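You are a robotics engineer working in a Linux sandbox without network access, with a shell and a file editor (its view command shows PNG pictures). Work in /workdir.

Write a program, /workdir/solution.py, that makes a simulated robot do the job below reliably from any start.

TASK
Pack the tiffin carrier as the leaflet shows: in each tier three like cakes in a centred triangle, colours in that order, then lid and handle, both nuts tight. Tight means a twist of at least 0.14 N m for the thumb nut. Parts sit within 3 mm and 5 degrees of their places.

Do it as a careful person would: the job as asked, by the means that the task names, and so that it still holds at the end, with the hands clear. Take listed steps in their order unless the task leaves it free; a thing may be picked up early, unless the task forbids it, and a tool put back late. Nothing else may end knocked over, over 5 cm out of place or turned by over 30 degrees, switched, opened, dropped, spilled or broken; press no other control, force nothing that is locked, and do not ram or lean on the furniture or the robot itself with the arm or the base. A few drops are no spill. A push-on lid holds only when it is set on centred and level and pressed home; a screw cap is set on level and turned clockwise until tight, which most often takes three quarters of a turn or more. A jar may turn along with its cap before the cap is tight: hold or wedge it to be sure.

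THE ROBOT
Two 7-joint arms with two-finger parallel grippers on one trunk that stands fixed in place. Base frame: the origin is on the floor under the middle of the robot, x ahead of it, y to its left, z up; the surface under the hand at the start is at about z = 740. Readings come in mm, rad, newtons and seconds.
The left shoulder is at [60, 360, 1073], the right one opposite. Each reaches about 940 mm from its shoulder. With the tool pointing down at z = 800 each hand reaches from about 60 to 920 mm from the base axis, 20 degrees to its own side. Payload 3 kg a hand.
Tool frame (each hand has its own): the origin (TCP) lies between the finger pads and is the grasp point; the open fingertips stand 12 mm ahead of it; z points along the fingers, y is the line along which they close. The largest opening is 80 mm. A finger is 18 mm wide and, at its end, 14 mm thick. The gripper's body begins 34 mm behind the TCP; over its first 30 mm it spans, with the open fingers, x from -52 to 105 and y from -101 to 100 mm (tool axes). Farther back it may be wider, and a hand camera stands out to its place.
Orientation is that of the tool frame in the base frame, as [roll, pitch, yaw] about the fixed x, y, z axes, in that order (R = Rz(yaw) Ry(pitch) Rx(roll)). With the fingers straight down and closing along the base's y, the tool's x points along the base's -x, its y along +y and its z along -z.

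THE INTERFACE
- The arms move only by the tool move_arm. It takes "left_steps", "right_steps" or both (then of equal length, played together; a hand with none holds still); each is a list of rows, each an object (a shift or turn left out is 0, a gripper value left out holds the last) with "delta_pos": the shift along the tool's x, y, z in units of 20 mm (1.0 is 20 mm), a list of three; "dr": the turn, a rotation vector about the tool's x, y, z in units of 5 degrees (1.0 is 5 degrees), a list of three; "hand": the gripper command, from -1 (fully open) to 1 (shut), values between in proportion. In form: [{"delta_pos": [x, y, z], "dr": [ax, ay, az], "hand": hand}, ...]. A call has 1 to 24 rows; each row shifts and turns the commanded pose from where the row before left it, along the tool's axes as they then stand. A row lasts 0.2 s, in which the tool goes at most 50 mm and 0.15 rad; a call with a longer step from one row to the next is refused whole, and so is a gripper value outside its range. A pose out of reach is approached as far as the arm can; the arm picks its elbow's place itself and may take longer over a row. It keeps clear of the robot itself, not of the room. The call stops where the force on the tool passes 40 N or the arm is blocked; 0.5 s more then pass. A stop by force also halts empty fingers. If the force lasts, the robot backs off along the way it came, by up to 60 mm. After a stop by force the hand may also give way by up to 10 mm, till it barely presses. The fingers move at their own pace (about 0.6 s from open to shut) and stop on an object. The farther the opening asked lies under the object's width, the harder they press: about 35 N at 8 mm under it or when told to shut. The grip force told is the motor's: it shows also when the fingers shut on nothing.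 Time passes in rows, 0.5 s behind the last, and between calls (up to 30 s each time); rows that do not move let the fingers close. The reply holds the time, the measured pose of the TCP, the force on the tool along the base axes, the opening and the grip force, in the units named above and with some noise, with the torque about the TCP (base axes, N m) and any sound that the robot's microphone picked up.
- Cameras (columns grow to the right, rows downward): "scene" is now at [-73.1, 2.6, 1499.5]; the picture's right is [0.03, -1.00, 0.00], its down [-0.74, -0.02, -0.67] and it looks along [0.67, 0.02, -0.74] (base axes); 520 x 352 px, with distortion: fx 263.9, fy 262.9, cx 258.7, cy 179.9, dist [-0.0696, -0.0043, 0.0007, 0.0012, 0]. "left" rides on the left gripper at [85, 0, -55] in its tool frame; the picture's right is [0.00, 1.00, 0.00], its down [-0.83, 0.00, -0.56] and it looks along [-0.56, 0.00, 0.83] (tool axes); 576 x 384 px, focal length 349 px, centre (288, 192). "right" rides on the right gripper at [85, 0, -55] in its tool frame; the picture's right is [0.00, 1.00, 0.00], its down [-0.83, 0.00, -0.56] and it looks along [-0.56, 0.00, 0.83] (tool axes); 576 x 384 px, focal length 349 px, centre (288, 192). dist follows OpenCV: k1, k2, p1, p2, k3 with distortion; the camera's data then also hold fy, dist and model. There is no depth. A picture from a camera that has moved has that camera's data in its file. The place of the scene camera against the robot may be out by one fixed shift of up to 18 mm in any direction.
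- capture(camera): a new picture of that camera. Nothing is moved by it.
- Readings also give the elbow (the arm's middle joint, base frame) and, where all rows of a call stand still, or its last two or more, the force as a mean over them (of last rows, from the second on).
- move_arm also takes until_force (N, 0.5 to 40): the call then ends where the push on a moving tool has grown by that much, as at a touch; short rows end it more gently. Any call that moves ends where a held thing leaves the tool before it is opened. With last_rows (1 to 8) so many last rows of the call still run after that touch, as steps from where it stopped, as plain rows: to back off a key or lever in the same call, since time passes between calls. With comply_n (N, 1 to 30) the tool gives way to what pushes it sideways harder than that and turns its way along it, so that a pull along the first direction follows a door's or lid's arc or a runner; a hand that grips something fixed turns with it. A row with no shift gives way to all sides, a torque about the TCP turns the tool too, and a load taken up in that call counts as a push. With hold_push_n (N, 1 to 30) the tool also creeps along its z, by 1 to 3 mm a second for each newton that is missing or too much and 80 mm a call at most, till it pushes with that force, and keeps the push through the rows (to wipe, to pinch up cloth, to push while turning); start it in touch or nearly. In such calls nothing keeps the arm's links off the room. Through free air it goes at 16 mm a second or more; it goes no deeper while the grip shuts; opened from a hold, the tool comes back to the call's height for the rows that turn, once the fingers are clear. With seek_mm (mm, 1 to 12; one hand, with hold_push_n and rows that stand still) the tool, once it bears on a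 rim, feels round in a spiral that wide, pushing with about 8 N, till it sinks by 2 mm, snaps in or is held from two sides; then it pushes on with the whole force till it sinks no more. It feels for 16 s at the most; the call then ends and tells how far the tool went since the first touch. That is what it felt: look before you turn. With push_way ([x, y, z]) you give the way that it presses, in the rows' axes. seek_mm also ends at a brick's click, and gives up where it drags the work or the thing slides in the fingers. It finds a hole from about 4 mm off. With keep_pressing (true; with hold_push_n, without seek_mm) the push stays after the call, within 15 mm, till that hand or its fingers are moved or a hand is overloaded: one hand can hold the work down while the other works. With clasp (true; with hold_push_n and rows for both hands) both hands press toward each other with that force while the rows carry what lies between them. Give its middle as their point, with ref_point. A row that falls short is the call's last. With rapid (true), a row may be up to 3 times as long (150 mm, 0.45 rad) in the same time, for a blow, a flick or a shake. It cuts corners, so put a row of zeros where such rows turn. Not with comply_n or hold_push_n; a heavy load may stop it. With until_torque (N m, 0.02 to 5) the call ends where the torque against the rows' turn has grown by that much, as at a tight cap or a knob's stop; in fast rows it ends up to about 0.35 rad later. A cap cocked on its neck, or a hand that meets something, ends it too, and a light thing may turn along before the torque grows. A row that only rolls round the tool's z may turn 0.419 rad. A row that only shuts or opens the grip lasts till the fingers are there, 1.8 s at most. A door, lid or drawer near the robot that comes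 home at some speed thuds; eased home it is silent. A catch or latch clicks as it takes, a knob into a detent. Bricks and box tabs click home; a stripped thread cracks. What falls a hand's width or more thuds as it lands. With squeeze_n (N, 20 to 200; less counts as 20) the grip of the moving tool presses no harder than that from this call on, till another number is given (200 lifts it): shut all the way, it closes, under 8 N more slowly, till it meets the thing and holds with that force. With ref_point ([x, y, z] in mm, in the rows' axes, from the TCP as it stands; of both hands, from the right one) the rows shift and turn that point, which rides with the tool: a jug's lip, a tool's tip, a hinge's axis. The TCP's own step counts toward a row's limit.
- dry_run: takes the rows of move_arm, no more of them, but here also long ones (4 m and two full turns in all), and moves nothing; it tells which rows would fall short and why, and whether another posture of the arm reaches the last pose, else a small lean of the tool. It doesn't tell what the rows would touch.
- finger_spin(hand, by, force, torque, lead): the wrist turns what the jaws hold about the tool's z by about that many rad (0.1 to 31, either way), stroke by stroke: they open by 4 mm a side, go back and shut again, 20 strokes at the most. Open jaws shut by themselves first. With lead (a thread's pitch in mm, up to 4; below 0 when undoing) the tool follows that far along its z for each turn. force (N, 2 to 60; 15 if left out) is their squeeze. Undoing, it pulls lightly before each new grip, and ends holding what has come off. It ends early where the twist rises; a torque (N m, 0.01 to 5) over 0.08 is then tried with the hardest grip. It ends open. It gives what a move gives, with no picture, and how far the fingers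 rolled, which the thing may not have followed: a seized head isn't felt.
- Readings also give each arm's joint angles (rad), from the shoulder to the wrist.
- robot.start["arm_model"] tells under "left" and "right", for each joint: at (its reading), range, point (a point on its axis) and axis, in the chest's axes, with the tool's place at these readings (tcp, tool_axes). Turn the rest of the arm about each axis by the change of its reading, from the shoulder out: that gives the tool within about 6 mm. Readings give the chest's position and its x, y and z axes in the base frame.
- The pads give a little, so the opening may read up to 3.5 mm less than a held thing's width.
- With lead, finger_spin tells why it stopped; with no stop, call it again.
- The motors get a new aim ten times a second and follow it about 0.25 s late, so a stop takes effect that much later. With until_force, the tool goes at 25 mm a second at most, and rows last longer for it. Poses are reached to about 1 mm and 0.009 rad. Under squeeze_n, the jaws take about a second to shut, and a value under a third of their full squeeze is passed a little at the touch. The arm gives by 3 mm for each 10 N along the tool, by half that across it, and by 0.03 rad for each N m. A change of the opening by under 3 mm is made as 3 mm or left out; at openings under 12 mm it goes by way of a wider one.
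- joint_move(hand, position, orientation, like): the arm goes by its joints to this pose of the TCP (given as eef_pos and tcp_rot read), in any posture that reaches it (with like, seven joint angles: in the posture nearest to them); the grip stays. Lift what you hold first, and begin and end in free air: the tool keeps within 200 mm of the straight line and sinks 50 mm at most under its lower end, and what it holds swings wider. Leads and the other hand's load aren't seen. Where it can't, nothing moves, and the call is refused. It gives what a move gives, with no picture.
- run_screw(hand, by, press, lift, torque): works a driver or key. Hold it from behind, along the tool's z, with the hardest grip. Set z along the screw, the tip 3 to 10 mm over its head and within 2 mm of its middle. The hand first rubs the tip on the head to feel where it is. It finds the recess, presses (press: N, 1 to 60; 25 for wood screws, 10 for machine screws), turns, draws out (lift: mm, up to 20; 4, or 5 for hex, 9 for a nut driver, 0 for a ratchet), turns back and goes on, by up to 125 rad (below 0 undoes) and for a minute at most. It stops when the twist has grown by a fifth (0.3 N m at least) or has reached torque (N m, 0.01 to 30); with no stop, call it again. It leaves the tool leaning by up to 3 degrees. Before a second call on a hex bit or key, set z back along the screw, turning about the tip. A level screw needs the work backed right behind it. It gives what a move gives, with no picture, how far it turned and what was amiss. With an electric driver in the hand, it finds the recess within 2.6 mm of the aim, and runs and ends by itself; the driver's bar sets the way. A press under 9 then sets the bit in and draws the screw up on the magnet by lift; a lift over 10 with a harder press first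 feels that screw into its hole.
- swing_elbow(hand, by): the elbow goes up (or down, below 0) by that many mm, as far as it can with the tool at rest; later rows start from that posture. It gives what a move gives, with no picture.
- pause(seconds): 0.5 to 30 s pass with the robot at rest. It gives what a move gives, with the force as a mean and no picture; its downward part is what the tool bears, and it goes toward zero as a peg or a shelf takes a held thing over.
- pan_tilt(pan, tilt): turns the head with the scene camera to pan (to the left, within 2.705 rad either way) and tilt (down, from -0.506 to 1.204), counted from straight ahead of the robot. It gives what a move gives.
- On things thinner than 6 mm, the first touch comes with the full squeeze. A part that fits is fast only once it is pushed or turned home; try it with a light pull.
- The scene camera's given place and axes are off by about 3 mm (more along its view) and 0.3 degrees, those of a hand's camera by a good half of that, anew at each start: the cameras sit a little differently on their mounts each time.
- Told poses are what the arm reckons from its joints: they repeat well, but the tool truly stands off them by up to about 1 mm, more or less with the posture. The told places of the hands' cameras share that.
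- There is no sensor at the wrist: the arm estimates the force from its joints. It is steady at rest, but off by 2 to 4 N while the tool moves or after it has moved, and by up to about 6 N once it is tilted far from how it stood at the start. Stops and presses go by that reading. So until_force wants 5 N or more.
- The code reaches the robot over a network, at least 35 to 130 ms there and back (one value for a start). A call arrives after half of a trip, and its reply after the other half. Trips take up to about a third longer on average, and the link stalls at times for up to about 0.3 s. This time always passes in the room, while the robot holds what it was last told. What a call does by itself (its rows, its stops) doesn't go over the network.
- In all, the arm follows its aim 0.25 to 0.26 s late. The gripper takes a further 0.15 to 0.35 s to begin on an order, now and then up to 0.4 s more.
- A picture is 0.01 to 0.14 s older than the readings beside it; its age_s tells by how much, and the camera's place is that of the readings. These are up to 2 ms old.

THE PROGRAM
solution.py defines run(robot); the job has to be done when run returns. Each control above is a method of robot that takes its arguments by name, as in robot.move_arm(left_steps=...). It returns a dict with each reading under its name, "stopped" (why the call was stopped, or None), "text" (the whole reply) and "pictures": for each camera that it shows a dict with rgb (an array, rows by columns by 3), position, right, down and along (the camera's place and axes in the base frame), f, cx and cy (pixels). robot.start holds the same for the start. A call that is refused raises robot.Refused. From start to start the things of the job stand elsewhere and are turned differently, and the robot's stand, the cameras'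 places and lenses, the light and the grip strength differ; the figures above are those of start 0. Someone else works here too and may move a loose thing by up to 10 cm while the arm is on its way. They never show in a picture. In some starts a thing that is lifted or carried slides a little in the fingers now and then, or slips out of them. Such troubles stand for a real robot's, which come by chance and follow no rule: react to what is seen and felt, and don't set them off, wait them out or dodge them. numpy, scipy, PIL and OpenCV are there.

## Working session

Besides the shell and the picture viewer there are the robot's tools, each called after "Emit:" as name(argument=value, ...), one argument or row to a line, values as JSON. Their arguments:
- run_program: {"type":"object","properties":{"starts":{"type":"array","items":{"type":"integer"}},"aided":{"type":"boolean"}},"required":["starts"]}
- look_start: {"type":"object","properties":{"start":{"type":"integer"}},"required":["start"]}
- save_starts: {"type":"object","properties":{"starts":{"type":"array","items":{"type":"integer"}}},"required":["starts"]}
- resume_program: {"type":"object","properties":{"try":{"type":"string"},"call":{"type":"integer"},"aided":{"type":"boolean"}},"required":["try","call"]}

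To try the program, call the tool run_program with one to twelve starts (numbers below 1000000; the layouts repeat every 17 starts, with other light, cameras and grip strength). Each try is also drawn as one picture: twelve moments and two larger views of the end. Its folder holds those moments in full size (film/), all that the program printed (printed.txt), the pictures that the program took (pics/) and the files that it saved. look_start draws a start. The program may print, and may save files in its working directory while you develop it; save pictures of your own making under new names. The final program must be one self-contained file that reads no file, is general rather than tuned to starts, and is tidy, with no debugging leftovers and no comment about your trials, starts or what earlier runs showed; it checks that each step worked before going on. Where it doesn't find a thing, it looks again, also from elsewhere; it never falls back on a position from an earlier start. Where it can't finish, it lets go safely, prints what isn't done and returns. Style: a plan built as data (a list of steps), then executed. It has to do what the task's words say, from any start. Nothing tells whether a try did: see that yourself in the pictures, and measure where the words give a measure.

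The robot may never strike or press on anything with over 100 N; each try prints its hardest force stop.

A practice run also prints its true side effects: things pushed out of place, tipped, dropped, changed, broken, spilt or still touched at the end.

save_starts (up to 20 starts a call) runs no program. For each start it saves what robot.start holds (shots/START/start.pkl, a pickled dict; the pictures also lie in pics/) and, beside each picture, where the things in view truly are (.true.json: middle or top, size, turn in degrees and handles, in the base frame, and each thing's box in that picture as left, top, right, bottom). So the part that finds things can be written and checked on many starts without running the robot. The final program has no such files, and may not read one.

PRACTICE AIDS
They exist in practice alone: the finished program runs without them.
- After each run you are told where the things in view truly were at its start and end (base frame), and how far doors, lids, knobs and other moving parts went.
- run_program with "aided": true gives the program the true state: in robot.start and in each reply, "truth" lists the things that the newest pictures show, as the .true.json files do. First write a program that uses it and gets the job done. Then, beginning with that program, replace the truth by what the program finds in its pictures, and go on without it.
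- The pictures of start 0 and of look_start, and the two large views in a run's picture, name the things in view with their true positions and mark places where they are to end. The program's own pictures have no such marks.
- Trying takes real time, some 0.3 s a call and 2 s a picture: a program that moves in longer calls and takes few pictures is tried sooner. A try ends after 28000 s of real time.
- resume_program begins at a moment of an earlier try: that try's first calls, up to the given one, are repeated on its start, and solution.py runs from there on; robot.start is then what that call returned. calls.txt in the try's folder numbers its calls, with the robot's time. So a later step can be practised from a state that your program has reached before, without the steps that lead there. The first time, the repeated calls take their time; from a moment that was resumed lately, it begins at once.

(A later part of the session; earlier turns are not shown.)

```bash
cd /workdir; cat dev/p6_hands.py
```

```text
# ---------------------------------------------------------------- taking and setting down

class Grip(namedtuple('Grip', 'opened shut held released fine rough play')):
    """How a kind of thing is gripped.

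    The openings: to come down with, to ask for, the least and most to expect, and to let go with.
    The grasps, as tool poses in the thing's own frame: fine ones to pack it, rough ones only to fetch it.
    The play: how far the thing may slide and turn in the fingers, along and about the tool's axes.
    """

    @property
    def grasps(self):
        return self.fine + self.rough


Stance = namedtuple('Stance', 'cost tool')
Transfer = namedtuple('Transfer', 'cost arm tool gap goal')
Clearing = namedtuple('Clearing', 'cost aim blockers')
FAR_LEANS = (14, 24, -14, -24, -35, -46)
EASY_REACH, ROD_REACH, NUT_GRIP = 740.0, 770.0, 15.5
AS_IT_LIES, NEARLY_UPRIGHT = pose(), pose(3.4 * UP, roll=-18) @ inverse(ON_ITS_SIDE)


def from_above(height, leans, heading=0.0):
    return [tool_pose((height + min(2.5, 0.1 * abs(lean))) * UP - 0.1 * lean * toward(heading), heading, lean) for lean in leans]


def by_the_wall(radius, height, angles, leans):
    return [tool_pose(radius * toward(side * angle) + (height + 0.1 * abs(lean)) * UP, side * (angle + 90), lean)
            for angle in angles for side in (-1, 1) for lean in leans]


def cake_grip(height):
    off_centre = [shifted(tool, (x, 0, 0)) for x in (-3, 3) for tool in from_above(height, [0])]
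    fine, rough = from_above(height, (0, 7, -7)) + off_centre, from_above(height - 1.5, FAR_LEANS)
    return Grip(52, 35.4, (29, 37), 41, fine, rough, (0, 0, 9, 0, 0, 0))


GRIPS = {
    FRAME: Grip(24, 0, (1.2, 7), 24, by_the_wall(63, 21, (45, 70, 90, 110, 135), [0]),
                by_the_wall(63, 21, (45, 70, 90, 110, 135), (14, -14)), None),
    **dict.fromkeys(TIERS, Grip(26, 0, (1.2, 7), 16, by_the_wall(62.5, 37, [63], [0]),
                                by_the_wall(62.5, 37, (45, 81, 99, 135), (0, 14, -14)), (6, 1, 8, 0, 12, 5))),
    LID: Grip(56, 0, (29, 38), 52, from_above(28.5, [0]), from_above(28.5, FAR_LEANS), (6, 0.5, 8, 0, 12, 0)),
    HANDLE: Grip(80, 0, (69, 77), 80, from_above(27, (0, 14, -14), 90), from_above(27, FAR_LEANS, 90), (6, 0.5, 14, 0, 15, 0)),
    FALLEN_HANDLE: Grip(80, 0, (69, 77), 80, [tool_pose((0, 27, 17.5), 90, -46), tool_pose((0, 27, 17.5), -90, 24)],
                        [tool_pose((0, 27, 16), heading, lean) for heading in (-90, 90) for lean in (0, 14, -14, -30)], None),
    NUT: Grip(44, 0, (21, 29), 33, from_above(NUT_GRIP, [0]), from_above(NUT_GRIP, FAR_LEANS), (6, 0.5, 6, 0, 12, 0)),
    ANG_KU: cake_grip(19), PANDAN: cake_grip(22), APAM: cake_grip(22),
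}


def cheapest(choices):
    return min(choices, key=lambda choice: choice.cost, default=None)


class Hands(Room):
    """Chooses arms and grasps, takes things and stands them on the table."""

    def __init__(self, robot):
        super().__init__(robot)
        self.chance, self.restlessness = np.random.default_rng(1), 0.0
        self.site, self.refusals = Thing(CARRIER, pose()), Counter()

    def whim(self):
        """A small random cost after a setback, so that the same choice is not made over and over."""
        return self.chance.uniform(0, self.restlessness)

    @staticmethod
    def reachable(arm, kind, where, grasp):
        """Yields the tool poses for a grasp, over the turns that leave a thing at `where` looking the same."""
        headroom = carried(where @ grasp, HAND_CORNERS)[:, 2].min() - TABLE
        awkward = tilt_of(grasp) / 4 + 2 * max(0, 14 - headroom) + 2 * norm(grasp[:2, 3]) * (kind in CAKES)
        for turn in range(0, 360, kind.period or 10) if headroom > 4 else ():
            tool = where @ pose(yaw=turn) @ grasp
            ease = min(arm.ease(tool), arm.ease(raised(tool, 60)))
            if ease > 1:
                stretch = max(0, 30 - ease) / 2 + 3 * max(0, 6 - ease)
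                yield Stance(awkward + stretch + abs(arm.wrist_turn(tool)) / 30 + max(0, -arm.sign * tool[1, 3]) / 50, tool)

    def approaches(self, thing):
        """All the arms and tool poses that could grip the thing if nothing stood around it."""
        return [(arm, stance.tool) for grasp in GRIPS[thing.kind].grasps for arm in self.arms
                for stance in self.reachable(arm, thing.kind, thing.pose, grasp)]

    def movable(self, *ignored):
        return [thing for thing in self.others(*self.packed, *ignored) if thing.kind in GRIPS and thing.kind is not FRAME]

    def stance(self, arm, kind, where, grasp, gap, cloud):
        """The best tool pose for a grasp that keeps clear of the points, or None."""
        choices = [Stance(cost + self.whim(), tool) for cost, tool in self.reachable(arm, kind, where, grasp)]
        cloud = np.vstack([cloud, carried(where, kind.skin[kind.skin[:, 2] > TIER_RIM + 10])])
        cloud = cloud[(level_distance(cloud, place_of(where)) < 300) | (cloud[:, 2] > TABLE + 30)]
        clear = []
        for cost, tool in sorted(choices, key=lambda choice: choice.cost):
            if not clear or cost < cheapest(clear).cost:
                room = self.clearance(arm, tool, gap, cloud, enough=12)
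                if room > 1.0:
                    clear.append(Stance(cost + 2 * (12 - room), tool))
        return cheapest(clear)

    def picks(self, thing, where, grasps, *gone):
        """Yields the ways to grip a thing that stands at `where`, with the fingers less wide if need be."""
        grip, cloud = GRIPS[thing.kind], self.cloud(thing, *gone)
        for arm, grasp in itertools.product(self.arms, grasps):
            for penalty, gap in ((0, grip.opened), (30, grip.released)):
                pick = self.stance(arm, thing.kind, where, grasp, gap, cloud)
                if pick:
                    yield Transfer(pick.cost + penalty, arm, pick.tool, gap, None)
                    break

    def transfer(self, thing, where, goals, grasps, avoid=()):
        """The best way from `where` to the first of the goals that the thing can be taken to, or None."""
        picks = sorted(self.picks(thing, where, grasps), key=lambda pick: pick.cost)
        picks = [pick for arm in self.arms for pick in [pick for pick in picks if pick.arm is arm][:8]]
        cloud = np.vstack([self.cloud(thing), *avoid])
        for goal in goals if picks else ():
            ways = []
            for pick in picks:
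                grasp = inverse(where) @ pick.tool
                put = self.stance(pick.arm, thing.kind, goal, grasp, GRIPS[thing.kind].released, cloud)
                if put:
                    ways.append(pick._replace(cost=pick.cost + put.cost, goal=put.tool @ inverse(grasp)))
            if ways:
                return cheapest(ways)
        return None

    def free_spots(self, thing, arms):
        """Yields poses on the bare table within reach of these arms, roomy and near ones first."""
        grid = np.array([(x, y, TABLE) for x in range(360, 860, 20) for y in range(-700, 701, 20)])
        reach = np.max([level_distance(grid, arm.shoulder) for arm in arms], 0)
        taken = cKDTree(np.vstack([self.cloud(thing), self.site.skin])[:, :2])
        inside = np.array([self.inside_table(spot) for spot in grid]) - min(thing.kind.radius, 65)
        strain = np.maximum(0, 220 - level_distance(grid, self.site.place)) + np.maximum(0, reach - EASY_REACH + 40)
        foot, spots = np.unique((thing.kind.skin * (1, 1, 0) / 12).round() * 12, axis=0), []
        for turn in range(0, thing.kind.period or 1, 45):
            yaw = yaw_of(thing.pose) + turn
            covered = grid[:, None] + carried(pose(yaw=yaw), foot)
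            room = np.minimum(taken.query(covered[..., :2], distance_upper_bound=70)[0].min(1), inside)
            cost = level_distance(grid, thing.place) + 3 * strain - 6 * np.minimum(room, 70)
            spots += [(cost[k], grid[k], yaw) for k in np.flatnonzero((room > 16) & (reach < EASY_REACH + 60))]
        tried = []
        for _, place, yaw in sorted(spots, key=lambda spot: spot[0]):
            if all(norm(place - other) > 35 or yaw != turned for other, turned in tried):
                tried.append((place, yaw))
                yield pose(place, yaw)

    def hover(self, way, thing, earlier_view):
        """Measures the thing once more from just above it; returns whether it is still there."""
        arm, screens = way.arm, self.others(thing)
        self.make_way_for(arm)
        self.travel(arm, raised(way.tool, 50))
        arm.set_gap(way.gap)
        view = arm.look()
        found = sighting(thing, view, screens)
        LOG('under', arm, thing, found)  # DEV
        if not found.confirmed:
            return False
        if thing.kind in CAKES and level_distance(found.place, thing.place) < 5:
            fit({found: CAKE_FREE}, [view, earlier_view], screens, view_spread=0.15)
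        elif norm(found.place - thing.place) < 3:
            fit({found: STANDING}, [view, earlier_view], screens, view_spread=0.3)
        thing.pose = found.pose
        self.ground(thing)
        return True

    def take(self, thing, plan):
        """Finds the thing and grips it by the way that plan() gives; returns that way, or None if there is none."""
        way = plan()
        for looked_before in range(5):
            arm, known = way.arm if way else self.nearest_arm(thing.place), thing.place
            view = self.locate(arm, thing)
            if self.find_moved(view, thing) or not looked_before or norm(thing.place - known) > 6:
                way = plan()
            else:
                way = way._replace(tool=shifted(way.tool, thing.place - known))
            if not way:
                return None
            grasp = inverse(thing.pose) @ way.tool
            if way.arm is arm and self.hover(way, thing, view):
                self.close_on(arm, thing, thing.pose @ grasp)
                LOG('taken', arm, thing, way.cost)  # DEV
                return way
        raise Trouble(f'the {thing.kind.name} is not under the hand')

    def close_on(self, arm, thing, tool):
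        # The frame's rim is so low that the inner finger has to feel its way down onto the floor of the dish.
        short = 3 if thing.kind is FRAME else 0
        arm.settle(raised(tool, 28), within=1.0)
        if arm.press(raised(tool, short), 8):
            raise Trouble(f'the fingers met something above the {thing.kind.name}')
        arm.settle(raised(tool, short), within=0.8)
        if short:
            arm.press(raised(tool, -6), 6, stride=1.0)
        (arm.pinch if thing.kind in CAKES else arm.set_gap)(GRIPS[thing.kind].shut)
        arm.take_up(thing)
        if thing.kind in CAKES:
            arm.hold[1, 3] = 0
        self.check_grip(arm)

    @staticmethod
    def has_load(arm):
        """Whether the load is still in the hand; a cake may press so faintly that only a picture tells."""
        least, most = GRIPS[arm.load.kind].held
        if not least < arm.gap < most:
            return False
        return arm.holding or arm.load.kind in CAKES and sighting(arm.load, arm.look(), (), side=3).confirmed

    def check_grip(self, arm):
        if not self.has_load(arm):
            raise Trouble(f'the {arm.load.kind.name} is not in the hand')

    def lift(self, arm):
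        arm.move(raised(arm.pose, 25), stride=10)
        self.check_grip(arm)

    def lower(self, arm, goal):
        """Lowers the load until it rests at the goal; cakes are too soft to be set down by touch."""
        tool = goal @ inverse(arm.hold)
        if arm.load.kind in CAKES:
            arm.settle(raised(tool, 6))
            arm.settle(tool)
            return
        if not arm.press(raised(tool, 8), 10, stride=5):
            arm.settle(raised(tool, 8))
            arm.press(raised(tool, -8), 6, stride=1.5)

    @staticmethod
    def let_go(arm):
        released, arm.load = GRIPS[arm.load.kind].released, None
        arm.set_gap(released)
        arm.move(raised(arm.pose, 45), stride=12)

    def clear_way(self, thing, lanes):
        """If other loose things keep the hands from the thing, sets the fewest of them aside.

        `lanes` holds, for each thing that waits its turn, a measure of how well points keep out of the way to it.
        """
        near = self.movable(thing, *lanes)
        fixed, best = self.cloud(thing, *near), Clearing(np.inf, None, [])
        for arm, tool in self.approaches(thing):
            lane = functools.partial(self.clearance, arm, tool, GRIPS[thing.kind].opened)
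            if best.cost and lane(fixed) > 3:
                blockers = [other for other in near if lane(other.skin) < 4]
                cost = sum(other.kind.radius + 100 * self.refusals[other.kind] + 10 * self.whim() for other in blockers)
                best = cheapest([best, Clearing(cost and cost + 5 * max(0, 12 - arm.ease(tool)), lane, blockers)])
        for other in sorted(best.blockers, key=lambda other: other.place[0]):
            if best.aim(other.skin) < 4:
                self.set_aside(other, {**lanes, thing: best.aim})

    def set_aside(self, thing, lanes, suits=None, attitude=AS_IT_LIES):
        """Stands the thing on a free spot that suits the purpose, where the carrier will not hem it in."""
        def suitable(spot):
            clear = all(lane(carried(spot, thing.kind.skin)) > 12 for lane in lanes.values())
            return clear and (not suits or suits(spot))

        def spots():
            pickers = {pick.arm for pick in self.picks(thing, thing.pose, grasps)}
            for arms in [[arm] for arm in self.arms if arm in pickers] + [self.arms]:
                yield from itertools.islice(filter(suitable, self.free_spots(thing, arms)), 40)

        def plan():
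            return self.transfer(thing, thing.pose, (spot @ attitude for spot in spots()), grasps, [self.site.skin])

        self.clear_way(thing, lanes)
        grasps = GRIPS[thing.kind].grasps if attitude is AS_IT_LIES else GRIPS[thing.kind].fine
        way = plan()
        if way:
            self.find_moved(self.look_at(way.arm, place_of(way.goal), 380))
        way = self.take(thing, plan)
        if not way:
            self.refusals[thing.kind] += 1
            raise Trouble(f'there is no way to fetch the {thing.kind.name}')
        self.lift(way.arm)
        self.stand(way.arm, way.goal)

    def stand_up(self, fallen, kind):
        """Tips a thing that lies on its side so far back that it drops onto its foot when let go."""
        def tippable(where):
            return any(self.picks(fallen, where, GRIPS[fallen.kind].fine))

        if not tippable(fallen.pose):
            self.set_aside(fallen, {}, suits=tippable)
        self.set_aside(fallen, {}, attitude=NEARLY_UPRIGHT)
        standing = Thing(kind, levelled(fallen.pose @ ON_ITS_SIDE))
        self.things = [*self.others(fallen), standing]
        self.ground(standing)
        self.locate(self.nearest_arm(standing.place), standing)

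    def stand(self, arm, goal):
        self.travel(arm, raised(goal @ inverse(arm.hold), 25))
        self.check_grip(arm)
        self.lower(arm, goal)
        self.let_go(arm)

    def free_hand(self, arm):
        """Stands whatever the hand still carries on the table, and takes the hand out of the way."""
        load = arm.load
        if load and load.place[2] > TABLE + TRAY_TOP + 2 and (arm.holding or self.has_load(arm)):
            arm.move(raised(arm.pose, 15), stride=5)
            spots = (self.stance(arm, load.kind, spot, inverse(arm.hold), GRIPS[load.kind].released, self.cloud(load))
                     for spot in self.free_spots(load, [arm]))
            spot = next(filter(None, spots), None)
            if spot:
                self.stand(arm, spot.tool @ arm.hold)
        arm.load = None
        if arm.holding or load and load.kind in CAKES:
            arm.set_gap(arm.gap + 9)
        self.park(arm)

    def withdraw(self):
        for arm in sorted(self.arms, key=lambda arm: arm.place[2]):
            self.free_hand(arm)

    def calibrate(self, arm, thing):
        """Finds how the camera truly sits on the hand, by viewing a thing from several sides."""
        screens, middle = self.others(thing), thing.place + thing.kind.height / 3 * UP
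        views = [self.look_at(arm, middle, 270, aside * arm.sign, lean)
                 for aside, lean in ((80, -12), (0, 15), (0, -25), (-90, -12), (-175, -12))]
        sightings = [sighting(thing, view, screens, side=10) for view in views]
        correction = fit({thing: STANDING}, views, screens, view_spread=0.3, mount_spread=2,
                         drifts=[thing.place - seen.place for seen in sightings])
        if thing.support < 0.75:
            raise Trouble(f'the views of the {thing.kind.name} do not agree')
        arm.mount = arm.mount + correction
        LOG('mount', arm, arm.mount * [1, 1, 1, 57.3, 57.3, 57.3], thing)  # DEV


# ---------------------------------------------------------------- making room for the carrier

RODS = FRAME.skin[FRAME.skin[:, 2] > DISH_RIM + 1]
FRAME_OUTLINE = np.vstack([circle(65, 0, 36), *(circle(14, 0, 8, (x, 0)) for x in HOLES)])


def effort(start, end):
    """How far the frame's rim travels from one pose to another."""
    return norm(twist_between(start, end) * (1, 1, 0, 0, 0, 90))


def slide_poses(start, end):
    twist = twist_between(start, end)
    return [nudged(start, share * twist) for share in np.linspace(0, 1, int(effort(start, end) / 20) + 2)]


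def track_of(start, end):
    """Points on the table that the frame passes over."""
    return np.vstack([carried(where, FRAME_OUTLINE) for where in slide_poses(start, end)])[:, :2]


class Site(Hands):
    """Slides the frame, which is too heavy to be carried by its rim, to where the hands can work on it."""

    def within_grasp(self, thing):
        """A search for a lane by which a hand gets at the thing past given points, other loose things apart."""
        gap, fixed = GRIPS[thing.kind].opened, self.cloud(self.one(FRAME), *self.movable())
        lanes = [functools.partial(self.clearance, arm, tool, gap) for arm, tool in self.approaches(thing)]

        def lane_past(points):
            found = next((lane for lane in lanes if lane(points) > 8 and lane(fixed) > 3), None)
            lanes.sort(key=lambda lane: lane is not found)
            return found
        return lane_past

    def strain_at(self, site):
        """How much the arms would have to stretch for a carrier at this site."""
        centre, *rods = carried(site, [(x, 0, 0) for x in (0, *HOLES)])
        near, far = sorted(level_distance(centre, arm.shoulder) for arm in self.arms)
        rod = max(min(level_distance(rod, arm.shoulder) for arm in self.arms) for rod in rods)
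        return 8 * max(0, far - EASY_REACH) + 15 * max(0, rod - ROD_REACH, near - EASY_REACH)

    def slide_grip(self, goal, gone=(), margin=1.0):
        """The best grip that slides the frame all the way to the goal, once some things are gone; or None."""
        frame = self.one(FRAME)
        cloud, poses = self.cloud(frame, *gone), slide_poses(frame.pose, goal)

        def leads_there(pick):
            arm, tools = pick.arm, [where @ inverse(frame.pose) @ pick.tool for where in poses]
            if np.abs(np.diff([arm.wrist_turn(tool) for tool in tools])).max() > 90 or min(map(arm.ease, tools)) < 2 * margin:
                return False
            return all(self.clearance(arm, tool, pick.gap, np.vstack([cloud, carried(where, RODS)])) > margin
                       for tool, where in zip(tools, poses))

        picks = self.picks(frame, frame.pose, GRIPS[FRAME].grasps, *gone)
        return next(filter(leads_there, sorted(picks, key=lambda pick: pick.cost + tilt_of(pick.tool))), None)

    def plan_slide(self, lanes_past, strain, drawback):
        """The best goal for the frame and the things on its track; strain(goal) and drawback(goal, those things) add to the cost."""
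        frame, best = self.one(FRAME), Clearing(np.inf, self.one(FRAME).pose, [])
        feet = {thing: cKDTree(thing.skin[:, :2]) for thing in self.others(frame)}
        yielding = {thing for thing, lane_past in lanes_past.items() if lane_past(frame.skin)}
        margins = {thing: min(foot.query(track_of(frame.pose, frame.pose))[0].min() - 1, 30 if thing in yielding else 14)
                   for thing, foot in feet.items()}
        goals = [shifted(frame.pose, (x, y, 0)) @ pose(yaw=turn)
                 for x in range(-300, 61, 20) for y in range(-360, 361, 20) for turn in (0, -45, 45, -90, 90)]
        efforts = np.array([effort(frame.pose, goal) for goal in goals])
        costs = efforts / 2 + 60 * (efforts > 1) + [strain(goal) + 10 * self.whim() for goal in goals]
        for cost, goal in sorted(zip(costs, goals), key=lambda choice: choice[0]):
            if cost >= best.cost:
                break
            track = track_of(frame.pose, goal)
            blockers = [thing for thing, foot in feet.items() if foot.query(track, distance_upper_bound=30)[0].min() < margins[thing]]
            cost += sum(100 + 300 * self.refusals[thing.kind] for thing in blockers)
            if cost < best.cost and set(blockers) <= yielding and self.inside_table(place_of(goal)) > 100:
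                cost += drawback(goal, blockers)
                if cost < best.cost and (effort(frame.pose, goal) < 1 or self.slide_grip(goal, blockers, margin=3.5)):
                    best = Clearing(cost, goal, blockers)
        return best

    def slide_frame(self, slide, lanes):
        frame, start = self.one(FRAME), self.one(FRAME).pose
        if effort(start, slide.aim) < 1:
            return
        track = cKDTree(track_of(start, slide.aim))

        def off_track(points):
            return track.query(points[:, :2])[0].min() - 30

        for thing in sorted(slide.blockers, key=lambda thing: thing.place[0]):
            if off_track(thing.skin) < 0:
                self.set_aside(thing, {**lanes, frame: off_track})
        way = self.take(frame, lambda: self.slide_grip(slide.aim) if effort(start, frame.pose) < 10 else None)
        if not way or min(off_track(thing.skin) for thing in self.others(frame)) < -28:
            raise Trouble('the frame cannot be slid as planned')
        for where in slide_poses(frame.pose, slide.aim):
            way.arm.move(raised(where, 0.5) @ inverse(way.arm.hold), stride=8)
        self.let_go(way.arm)
        self.locate(way.arm, frame)

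    def make_room(self):
        """Chooses the carrier's site and slides the frame there, having fetched what the carrier would hem in."""
        frame = self.one(FRAME)

        def hemmed_in(site, gone):
            carrier = carried(site, CARRIER.skin)
            return [thing for thing, lane_past in lanes_past.items()
                    if thing not in gone and not lane_past(carrier) and lane_past(carrier[:0])]

        def burden(site, gone):
            return sum(100 if lanes_past[thing](frame.skin) else 400 for thing in hemmed_in(site, gone))

        for rounds_left in range(6, -1, -1):
            lanes_past = {thing: self.within_grasp(thing) for thing in self.movable()}
            slide = self.plan_slide(lanes_past, self.strain_at, burden)
            self.site = Thing(CARRIER, slide.aim)
            thing = min(hemmed_in(slide.aim, slide.blockers), key=lambda thing: not lanes_past[thing](frame.skin), default=None)
            if not thing or not rounds_left:
                break
            lane_past = lanes_past[thing]
            siding = self.plan_slide(lanes_past, lambda _: 0, lambda goal, _: 0 if lane_past(carried(goal, RODS)) else np.inf)
            lane = lane_past(carried(siding.aim, RODS))
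            self.slide_frame(siding, {thing: lane})
            self.set_aside(thing, {})
        self.slide_frame(slide, {})
```

```bash
cd /workdir; cat dev/p4_arm.py dev/p5_room.py
```

```text
# ---------------------------------------------------------------- the arms

CAMERA_PLACE, CAMERA_AXIS = vec(85, 0, -55), unit(vec(-85, 0, 125))
UPPER_ARM, FOREARM, FULL_STRETCH, ELBOW_KINK = 326.6, 392.8, 713.0, math.radians(12)
ELBOW_UP = [0.0, -0.25, 0.0, 2.2, 0.0, 1.2, 0.0]
LOAD_ALARM, TOUCH = 'held thing left', 'force on the tool'


class Trouble(Exception):
    """Something went otherwise than planned."""


def viewing_pose(target, distance, heading, lean):
    """The tool pose from which the hand's camera looks straight at the target."""
    tool = tool_pose((0, 0, 0), heading, lean)
    return shifted(tool, target - carried(tool, CAMERA_PLACE + distance * CAMERA_AXIS))


class Arm:
    """One arm with its gripper and camera; both arms share the latest readings."""

    def __init__(self, robot, side, readings):
        self.robot, self.side, self.readings = robot, side, readings
        self.sign = 1 if side == 'left' else -1
        self.shoulder = vec(*readings['chest position']) + (60, 360 * self.sign, 0)
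        self.mount, self.load, self.hold = np.zeros(6), None, None
        self.balance = colour_balance(readings['pictures'][side])

    def reading(self, name):
        return np.array(self.readings[f'{self.side}_{name}'], float)

    @property
    def pose(self):
        return pose(self.reading('eef_pos'), *np.degrees(self.reading('tcp_rot'))[::-1])

    @property
    def place(self):
        return self.reading('eef_pos')

    @property
    def gap(self):
        return float(self.reading('finger_gap'))

    @property
    def holding(self):
        """Whether the readings show something between the fingers."""
        return self.gap > 1.2 and self.reading('grip_force') > 0.5

    @property
    def wound_up(self):
        """Whether the upper arm has crept round its own axis, which in the end drives the shoulder to its stop."""
        return abs(self.reading('joint angles')[2]) > 0.7

    def bearing_to(self, place):
        return bearing(place - self.shoulder)

    def wrist_turn(self, tool):
        """How far the wrist is turned from the middle of its range."""
        return wrap(heading_of(tool) - self.bearing_to(place_of(tool)) + 45 * self.sign)

    def wrist(self, tool, forearm=None):
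        """The wrist's centre for a forearm that points this way; by default as near the shoulder as it can be."""
        flange, axes = carried(tool, (0, 0, -207)), tool[:3, :3]
        outward = bearing((flange - self.shoulder) @ axes)
        swerve = 0 if forearm is None else np.clip(wrap(bearing(forearm @ axes) - outward, 180), -35, 35)
        return flange - 88 * axes @ toward(outward + swerve)

    def forearms(self, tool):
        """The ways that the forearm may point, as the arm swings its elbow to either side of upright."""
        wrist = self.wrist(tool)
        stretch, outward = norm(wrist - self.shoulder), unit(wrist - self.shoulder)
        dip = math.acos(min(1.0, (stretch ** 2 + FOREARM ** 2 - UPPER_ARM ** 2) / (2 * stretch * FOREARM))) + ELBOW_KINK
        upward = unit(UP - outward[2] * outward)
        sideways = np.cross(outward, upward)
        return [math.cos(dip) * outward - math.sin(dip) * unit(upward + swing * sideways) for swing in (-0.8, 0, 0.8)]

    def forearm_clearance(self, tool, cloud):
        """The least distance from the points to the forearm, whose joint stands out on the inner side."""
        least, wrist = np.inf, self.wrist(tool)
        tall = cloud[(cloud[:, 2] > max(TABLE + 10, wrist[2] - 110 - tilt_of(tool))) & (cloud[:, 0] < wrist[0] + 200)]
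        for along in self.forearms(tool) if len(tall) else ():
            inward = self.sign * unit(np.cross(tool[:3, 2], along))
            local = (tall - self.wrist(tool, along)) @ np.c_[along, inward, np.cross(along, inward)]
            least = min(least, norm(local - np.clip(local, (-FOREARM, 0, 0), (0, 100, 0))).min())
        return least - 59 - 0.08 * tilt_of(tool)

    def ease(self, tool):
        """The margin by which the pose is within reach, in mm or degrees; below zero it is not."""
        stretch = norm(self.wrist(tool) - self.shoulder)
        return min(FULL_STRETCH - stretch, stretch - 230 - 4 * tilt_of(tool), 152 - abs(self.wrist_turn(tool)))

    def within_reach(self, tool, margin=4.0):
        """The pose, drawn back toward the shoulder if the arm would be stretched there."""
        excess = norm(self.wrist(tool) - self.shoulder) + margin - FULL_STRETCH
        return shifted(tool, -1.2 * max(0, excess) * toward(self.bearing_to(place_of(tool))))

    def path(self, start, end, stride):
        """Poses from start to end in a straight line, the wrist turning the way that its range allows."""
        turn = self.wrist_turn(end) - self.wrist_turn(start)
        turn += self.bearing_to(place_of(end)) - self.bearing_to(place_of(start))
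        swing = vec(*(place_of(end) - place_of(start)), 0, 0, math.radians(turn))
        tip = twist_between(np.eye(4), inverse(nudged(start, swing)) @ end)
        angle = math.degrees(norm(swing[3:]) + norm(tip[3:]))
        count = math.ceil(max(norm(swing[:3]) / stride, angle / min(7.5, 1.0 + stride / 4), 1e-3))
        return [nudged(start, share * swing) @ nudged(np.eye(4), share * tip) for share in np.arange(1, count + 1) / count]

    def rows(self, target, stride):
        """The rows that lead to the target, and a row of rest."""
        poses = [self.pose, *self.path(self.pose, target, stride)]
        steps = [twist_between(np.eye(4), inverse(here) @ there) for here, there in zip(poses, poses[1:])]
        return [{'delta_pos': (s[:3] / 20).tolist(), 'dr': (np.degrees(s[3:]) / 5).tolist()} for s in steps] + [{}]

    def call(self, control, **arguments):
        try:
            reply = getattr(self.robot, control)(**arguments)
        except self.robot.Refused as refusal:
            raise Trouble(f'{control} was refused: {refusal}') from refusal
        self.readings.update(reply)
        if self.load:
            self.load.pose = self.pose @ self.hold
        return reply

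    def play(self, rows, **options):
        """Plays the rows; returns why they were cut short, or None."""
        size = math.ceil(len(rows) / math.ceil(len(rows) / 24))
        for first in range(0, len(rows), size):
            reply = self.call('move_arm', **{f'{self.side}_steps': rows[first:first + size]}, **options)
            reason = reply['stopped'] or next((key for key in reply if 'out of reach' in key or 'leant on' in key), None)
            if reason:
                return reason
        return None

    def follow(self, target, stride, **options):
        """Goes straight toward the target; returns the touch that ended the move, or None."""
        for _ in range(4):
            reason = self.play(self.rows(target, stride), **options)
            false_alarm = reason and LOAD_ALARM in reason and (self.holding or not self.load or self.load.kind in CAKES)
            if not false_alarm:
                break
        if reason and not ('until_force' in options and TOUCH in reason):
            raise Trouble(f'the {self.side} arm stopped short: {reason}')
        return reason

    def move(self, target, stride=40.0):
        self.follow(target, stride)
        if norm(self.place - place_of(target)) > 6:
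            raise Trouble(f'the {self.side} arm did not arrive')

    def settle(self, target, within=0.5):
        """Trims the pose until it is as near the target as the motors' steps allow."""
        for _ in range(5):
            error = twist_between(self.pose, target)
            if norm(error[:2]) < within and abs(error[2]) < 1 and math.degrees(norm(error[3:])) < 0.75 * within:
                return
            self.move(target, stride=8)

    def press(self, target, force, stride=3.0):
        """Goes slowly toward the target; returns whether a touch ended the move."""
        return self.follow(target, stride, until_force=force) is not None

    def unwind(self):
        self.call('joint_move', hand=self.side, position=self.place.tolist(), orientation=self.reading('tcp_rot').tolist(), like=ELBOW_UP)

    def set_gap(self, gap):
        reason = self.play([{'hand': float(np.clip(1 - gap / 40, -1, 1))}, {}])
        if reason and LOAD_ALARM not in reason:
            raise Trouble(f'the {self.side} fingers stopped: {reason}')
        if reason:
            self.await_fingers(gap)

    def await_fingers(self, gap):
        """Waits until the fingers rest, at that opening or on something."""
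        for _ in range(10):
            before = self.gap
            self.call('pause', seconds=0.6)
            if abs(self.gap - before) < 0.4 and -1.5 < self.gap - gap < (np.inf if self.holding else 1.5):
                return

    def pinch(self, gap):
        """Closes on something soft until it is held lightly and steadily, a little tighter at each try.

        The jaws press hard if they meet a thing well short of the opening asked. So they come up
        to it with their shortest stroke, of 3 mm, which they make when asked for little over 2.
        """
        for opening in np.arange(gap, gap - 4, -0.8):
            self.set_gap(opening + 9)
            self.set_gap(opening + 2.7)
            self.play([{'hand': 1 - (self.gap - 2.2) / 40}, {}])
            felt = []
            for _ in range(3):
                self.call('pause', seconds=0.6)
                felt.append((self.gap, self.reading('grip_force')))
            gaps, forces = np.transpose(felt)
            if np.ptp(gaps) < 0.4 and 0.6 < forces.mean() < 4:
                return

    def take_up(self, thing):
        """Notes how the thing now sits in the hand."""
        self.load, self.hold = thing, inverse(self.pose) @ thing.pose

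    def look(self):
        picture = self.robot.capture(camera=self.side)['pictures'][self.side]
        return View(picture, self.pose, self.gap, self.mount, self.balance)


# ---------------------------------------------------------------- knowing the room

# How far a thing may be off in a fit: sideways, in height, in tilt and in yaw.
STANDING, CAKE_FREE = (5, 0.5, 0.1, 5), (5, 2, 0.1, 1)
SURVEY = {'left': (450, 170), 'right': (-360, -80)}


def refine(thing, views, screens):
    """Fits a thing that is known to within a few mm; returns whether the views bear it out."""
    views = [view for view in views if view.shows(thing.skin[::20]).mean() > 0.3]
    views = sorted(views, key=lambda view: norm(view.eye - thing.place))[:3]
    if not views:
        return False
    search(thing, views[:1], screens, side=6)
    turned_any_way = thing.kind.period and len(thing.kind.yaws) == 1
    trials = [Thing(thing.kind, thing.pose @ pose(yaw=turn)) for turn in ((0, 60, 120) if turned_any_way else (0,))]
    for trial in trials:
        if thing.kind.period:
            search(trial, views, screens, yaw=32 if turned_any_way else 4)
            search(trial, views[:1], screens, side=2, yaw=4)
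        fit({trial: STANDING}, views, screens, view_spread=1.0 if len(views) > 1 else 0.1)
    best = max(trials, key=lambda trial: trial.support)
    thing.pose, thing.support, thing.seen = best.pose, best.support, best.seen
    return thing.confirmed


def sighting(thing, view, screens, side=5.0):
    """A copy of the thing, fitted to one view."""
    found = Thing(thing.kind, thing.pose)
    search(found, [view], screens, side=side, yaw=2 * bool(thing.kind.period))
    fit({found: STANDING}, [view], screens)
    return found


class Room:
    """The things on the table as last seen, and the moves and looks that keep clear of them."""

    def __init__(self, robot):
        readings = dict(robot.start)
        self.arms = [Arm(robot, side, readings) for side in ('left', 'right')]
        self.things, self.packed, self.table_top = [], [], None

    def one(self, kind):
        for thing in self.things:
            if thing.kind is kind:
                return thing
        raise Trouble(f'the {kind.name} has not been found')

    def loose(self, kind):
        return [thing for thing in self.things if thing.kind is kind and thing not in self.packed]

    def packed_of(self, kind):
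        return [thing for thing in self.packed if thing.kind is kind]

    def others(self, *ignored):
        return [thing for thing in self.things if thing not in ignored]

    def cloud(self, *ignored):
        return np.vstack([thing.skin for thing in self.others(*ignored)] + [np.empty((0, 3))])

    def inside_table(self, place):
        """How far the place lies from the table's edge."""
        return cv2.pointPolygonTest(self.table_top, (float(place[0]), float(place[1])), True)

    def off_tray(self, place):
        """How far the place lies outside the tray's edge."""
        trays = [thing for thing in self.things if thing.kind is TRAY]
        column = [box(*((-half, half) for half in TRAY.shape[0].half[:2]), (-1000, 1000))]
        return min((distance_to(column, carried(inverse(tray.pose), place)) for tray in trays), default=np.inf)

    def on_tray_edge(self, thing):
        """Whether a cake may stand askew, partly on the tray and partly on the table."""
        return thing.kind in CAKES and -4 < self.off_tray(thing.place) < 22 and thing.place[2] < TABLE + 12

    def ground(self, thing):
        """Sets the height of a cake or a loose part to that of what it stands on."""
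        if thing in self.packed and thing.kind not in CAKES:
            return
        level = TABLE + TRAY_TOP * np.clip((22 - self.off_tray(thing.place)) / 26, 0, 1) * (thing.kind in (*CAKES, NUT))
        for tier in self.packed:
            if tier.kind in TIERS and thing.kind in CAKES and level_distance(tier.place, thing.place) < 60:
                level = tier.place[2] + TIER_FLOOR
        thing.pose[2, 3] = level

    @staticmethod
    def clearance(arm, tool, gap, cloud, enough=25.0):
        """The least distance from the hand and forearm to the points, counted up to `enough`."""
        near = carried(inverse(tool), cloud)
        (x, y, z), beyond = np.abs(near.T) - enough, near[:, 2] - enough
        by_fingers = (x < 11) & (y < gap / 2 + 27) & (beyond < 12)
        by_body = (x < 110) & (y < 110) & (beyond < -34)
        near = near[(by_fingers | by_body) & (z < 260)]
        least = distance_to(hand_shape(gap), near).min(initial=enough) if len(near) else enough
        return min(least, arm.forearm_clearance(tool, cloud))

    def travel(self, arm, target):
        """Up, across and down to the target, no higher than it takes to clear everything."""
        cloud = self.cloud(arm.load)

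        def free(tool):
            if arm.load:
                near = carried(inverse(tool @ arm.hold), cloud)
                near = near[norm(near) < arm.load.kind.radius + 60]
                if distance_to(arm.load.kind.shape, near).min(initial=np.inf) < 12:
                    return False
            return self.clearance(arm, tool, arm.gap, cloud) > 15

        lowest = min(arm.place[2], target[2, 3])
        if level_distance(arm.place, place_of(target)) > 40:
            hanging = arm.place[2] - arm.load.skin[:, 2].min() if arm.load else 12
            lowest = max(lowest, TABLE + TIER_RIM + 10 + hanging)
        for height in np.arange(lowest, max(lowest, 1080) + 1, 15):
            start, end = (arm.within_reach(raised(tool, max(0, height - tool[2, 3]))) for tool in (arm.pose, target))
            if all(free(tool) for tool in [end, start, *arm.path(start, end, 25)]):
                break
        corners = [start, end, target]
        way = arm.path(start, end, 25)
        if min(arm.ease(tool) for tool in way) < min(3, arm.ease(start), arm.ease(end)):
            corners[1:1] = [arm.within_reach(tool, 25) for tool in way[len(way) // 4::len(way) // 4 + 1]]
        for corner in corners:
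            if norm(twist_between(arm.pose, corner) * (1, 1, 1, 100, 100, 100)) > 2.5:
                arm.move(corner, stride=25 if arm.load else 40)

    def park(self, arm):
        rest = tool_pose((450, 520 * arm.sign, 1110))
        if norm(arm.place - place_of(rest)) > 20:
            self.travel(arm, rest)
        if arm.wound_up:
            arm.unwind()

    def make_way_for(self, arm):
        self.park(next(other for other in self.arms if other is not arm))

    def nearest_arm(self, place):
        return min(self.arms, key=lambda arm: norm(place - arm.shoulder))

    def look_at(self, arm, target, distance, aside=0.0, lean=-10.0):
        """A view of the target from about that distance and direction, counted from the arm's own side."""
        if arm.wound_up:
            self.park(arm)
        cloud = self.cloud(arm.load)
        changes = itertools.product((0, 40, 80, 140), span(90, 15), span(40, 8))
        for farther, turn, tip in sorted(changes, key=lambda c: 0.4 * c[0] + 0.5 * abs(c[1]) + abs(c[2])):
            tool = viewing_pose(target, distance + farther, arm.bearing_to(target) + aside + turn, lean + tip)
            if abs(lean + tip) < 36 and arm.ease(tool) > 18 and tool[2, 3] > TABLE + 70:
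                if self.clearance(arm, tool, 80, cloud) > 20:
                    self.make_way_for(arm)
                    self.travel(arm, tool)
                    if arm.gap < 70 and not arm.load:
                        arm.set_gap(80)
                    return arm.look()
        raise Trouble(f'the {arm.side} hand has no place to look from')

    def recognise(self, kind, chart, known, level=TABLE):
        """Yields the things of a kind that the chart shows apart from the known ones."""
        def plausible(thing):
            behind = any(thing.place[0] > other.place[0] + 60 for other in known if other.kind is LEAFLET)
            taken = any(other.distance(thing.place + 8 * UP) < 4 for other in known if other.kind is not TRAY)
            return not behind and not taken and self.inside_table(thing.place) > -20

        if not kind.edges:
            yield from chart.find(kind)
            return
        for thing in itertools.islice(filter(plausible, chart.find(kind, level)), STOCK.get(kind, 1) + 3):
            if level == TABLE:
                self.ground(thing)
            height = thing.place[2]
            if refine(thing, chart.views, known):
                thing.pose[2, 3] = height
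                yield thing

    def survey(self, shift=(0, 0, 0)):
        """Looks over the whole table and notes all the things that are not packed yet."""
        views = []
        for arm in self.arms:
            self.make_way_for(arm)
            arm.set_gap(80)
            outer, inner = SURVEY[arm.side]
            for x, y, lean in ((470, outer, -18), (700, outer, -8), (680, inner, -8), (470, inner, -18)):
                self.travel(arm, tool_pose(vec(x, y, 1105) + shift, 0, lean))
                views.append(arm.look())
        self.read_survey(views)

    def read_survey(self, views):
        chart = Chart(views, (260, -800), (1200, 840))
        bare = cv2.erode(np.uint8(chart.layer('table', TABLE) > 0.5), np.ones((5, 5)))
        contour = max(cv2.findContours(bare, cv2.RETR_EXTERNAL, cv2.CHAIN_APPROX_SIMPLE)[0], key=cv2.contourArea)
        self.table_top = np.float32(chart.low + chart.CELL * cv2.convexHull(contour))
        self.things = list(self.packed)
        for kind, count in STOCK.items():
            found = self.recognise(kind, chart, self.things)
            if kind in FALLEN:
                found = itertools.chain(found, self.recognise(FALLEN[kind], chart, self.things))
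            for thing in itertools.islice(found, count - len(self.packed_of(kind))):
                self.things.append(thing)

    def missing(self):
        found = Counter(thing.kind.name for thing in self.things)
        return [kind.name for kind, count in STOCK.items() if found[kind.name] < count]

    def locate(self, arm, thing):
        """Finds a loose thing anew, near where it was last seen; returns the view that shows it."""
        close = 190 + 1.2 * thing.kind.radius
        level = thing.place[2] if thing in self.packed else TABLE
        for distance, aside, lean in ((close, 30, -26), (380, 0, -10), (380, -70, -10)):
            view = self.look_at(arm, thing.place + 10 * UP, distance, aside * arm.sign, lean)
            chart = Chart([view], thing.place - 230, thing.place + 230)
            found = list(self.recognise(thing.kind, chart, self.others(thing), level))
            if found:
                thing.pose = min(found, key=lambda other: norm(other.place - thing.place)).pose
                return view
        raise Trouble(f'the {thing.kind.name} is not where it was')

    def find_moved(self, view, *ignored):
        """Looks for the loose things that this view should show plainly and does not; returns them."""
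        moved = [thing for thing in self.others(*self.packed, *ignored) if thing.kind.edges
                 and view.shows(thing.skin[::10], self.others(thing)).mean() > 0.85
                 and not sighting(thing, view, self.others(thing), side=7).confirmed]
        for thing in moved:
            LOG('moved?', self.arms[0], thing)  # DEV
            self.locate(self.nearest_arm(thing.place), thing)
        return moved
```

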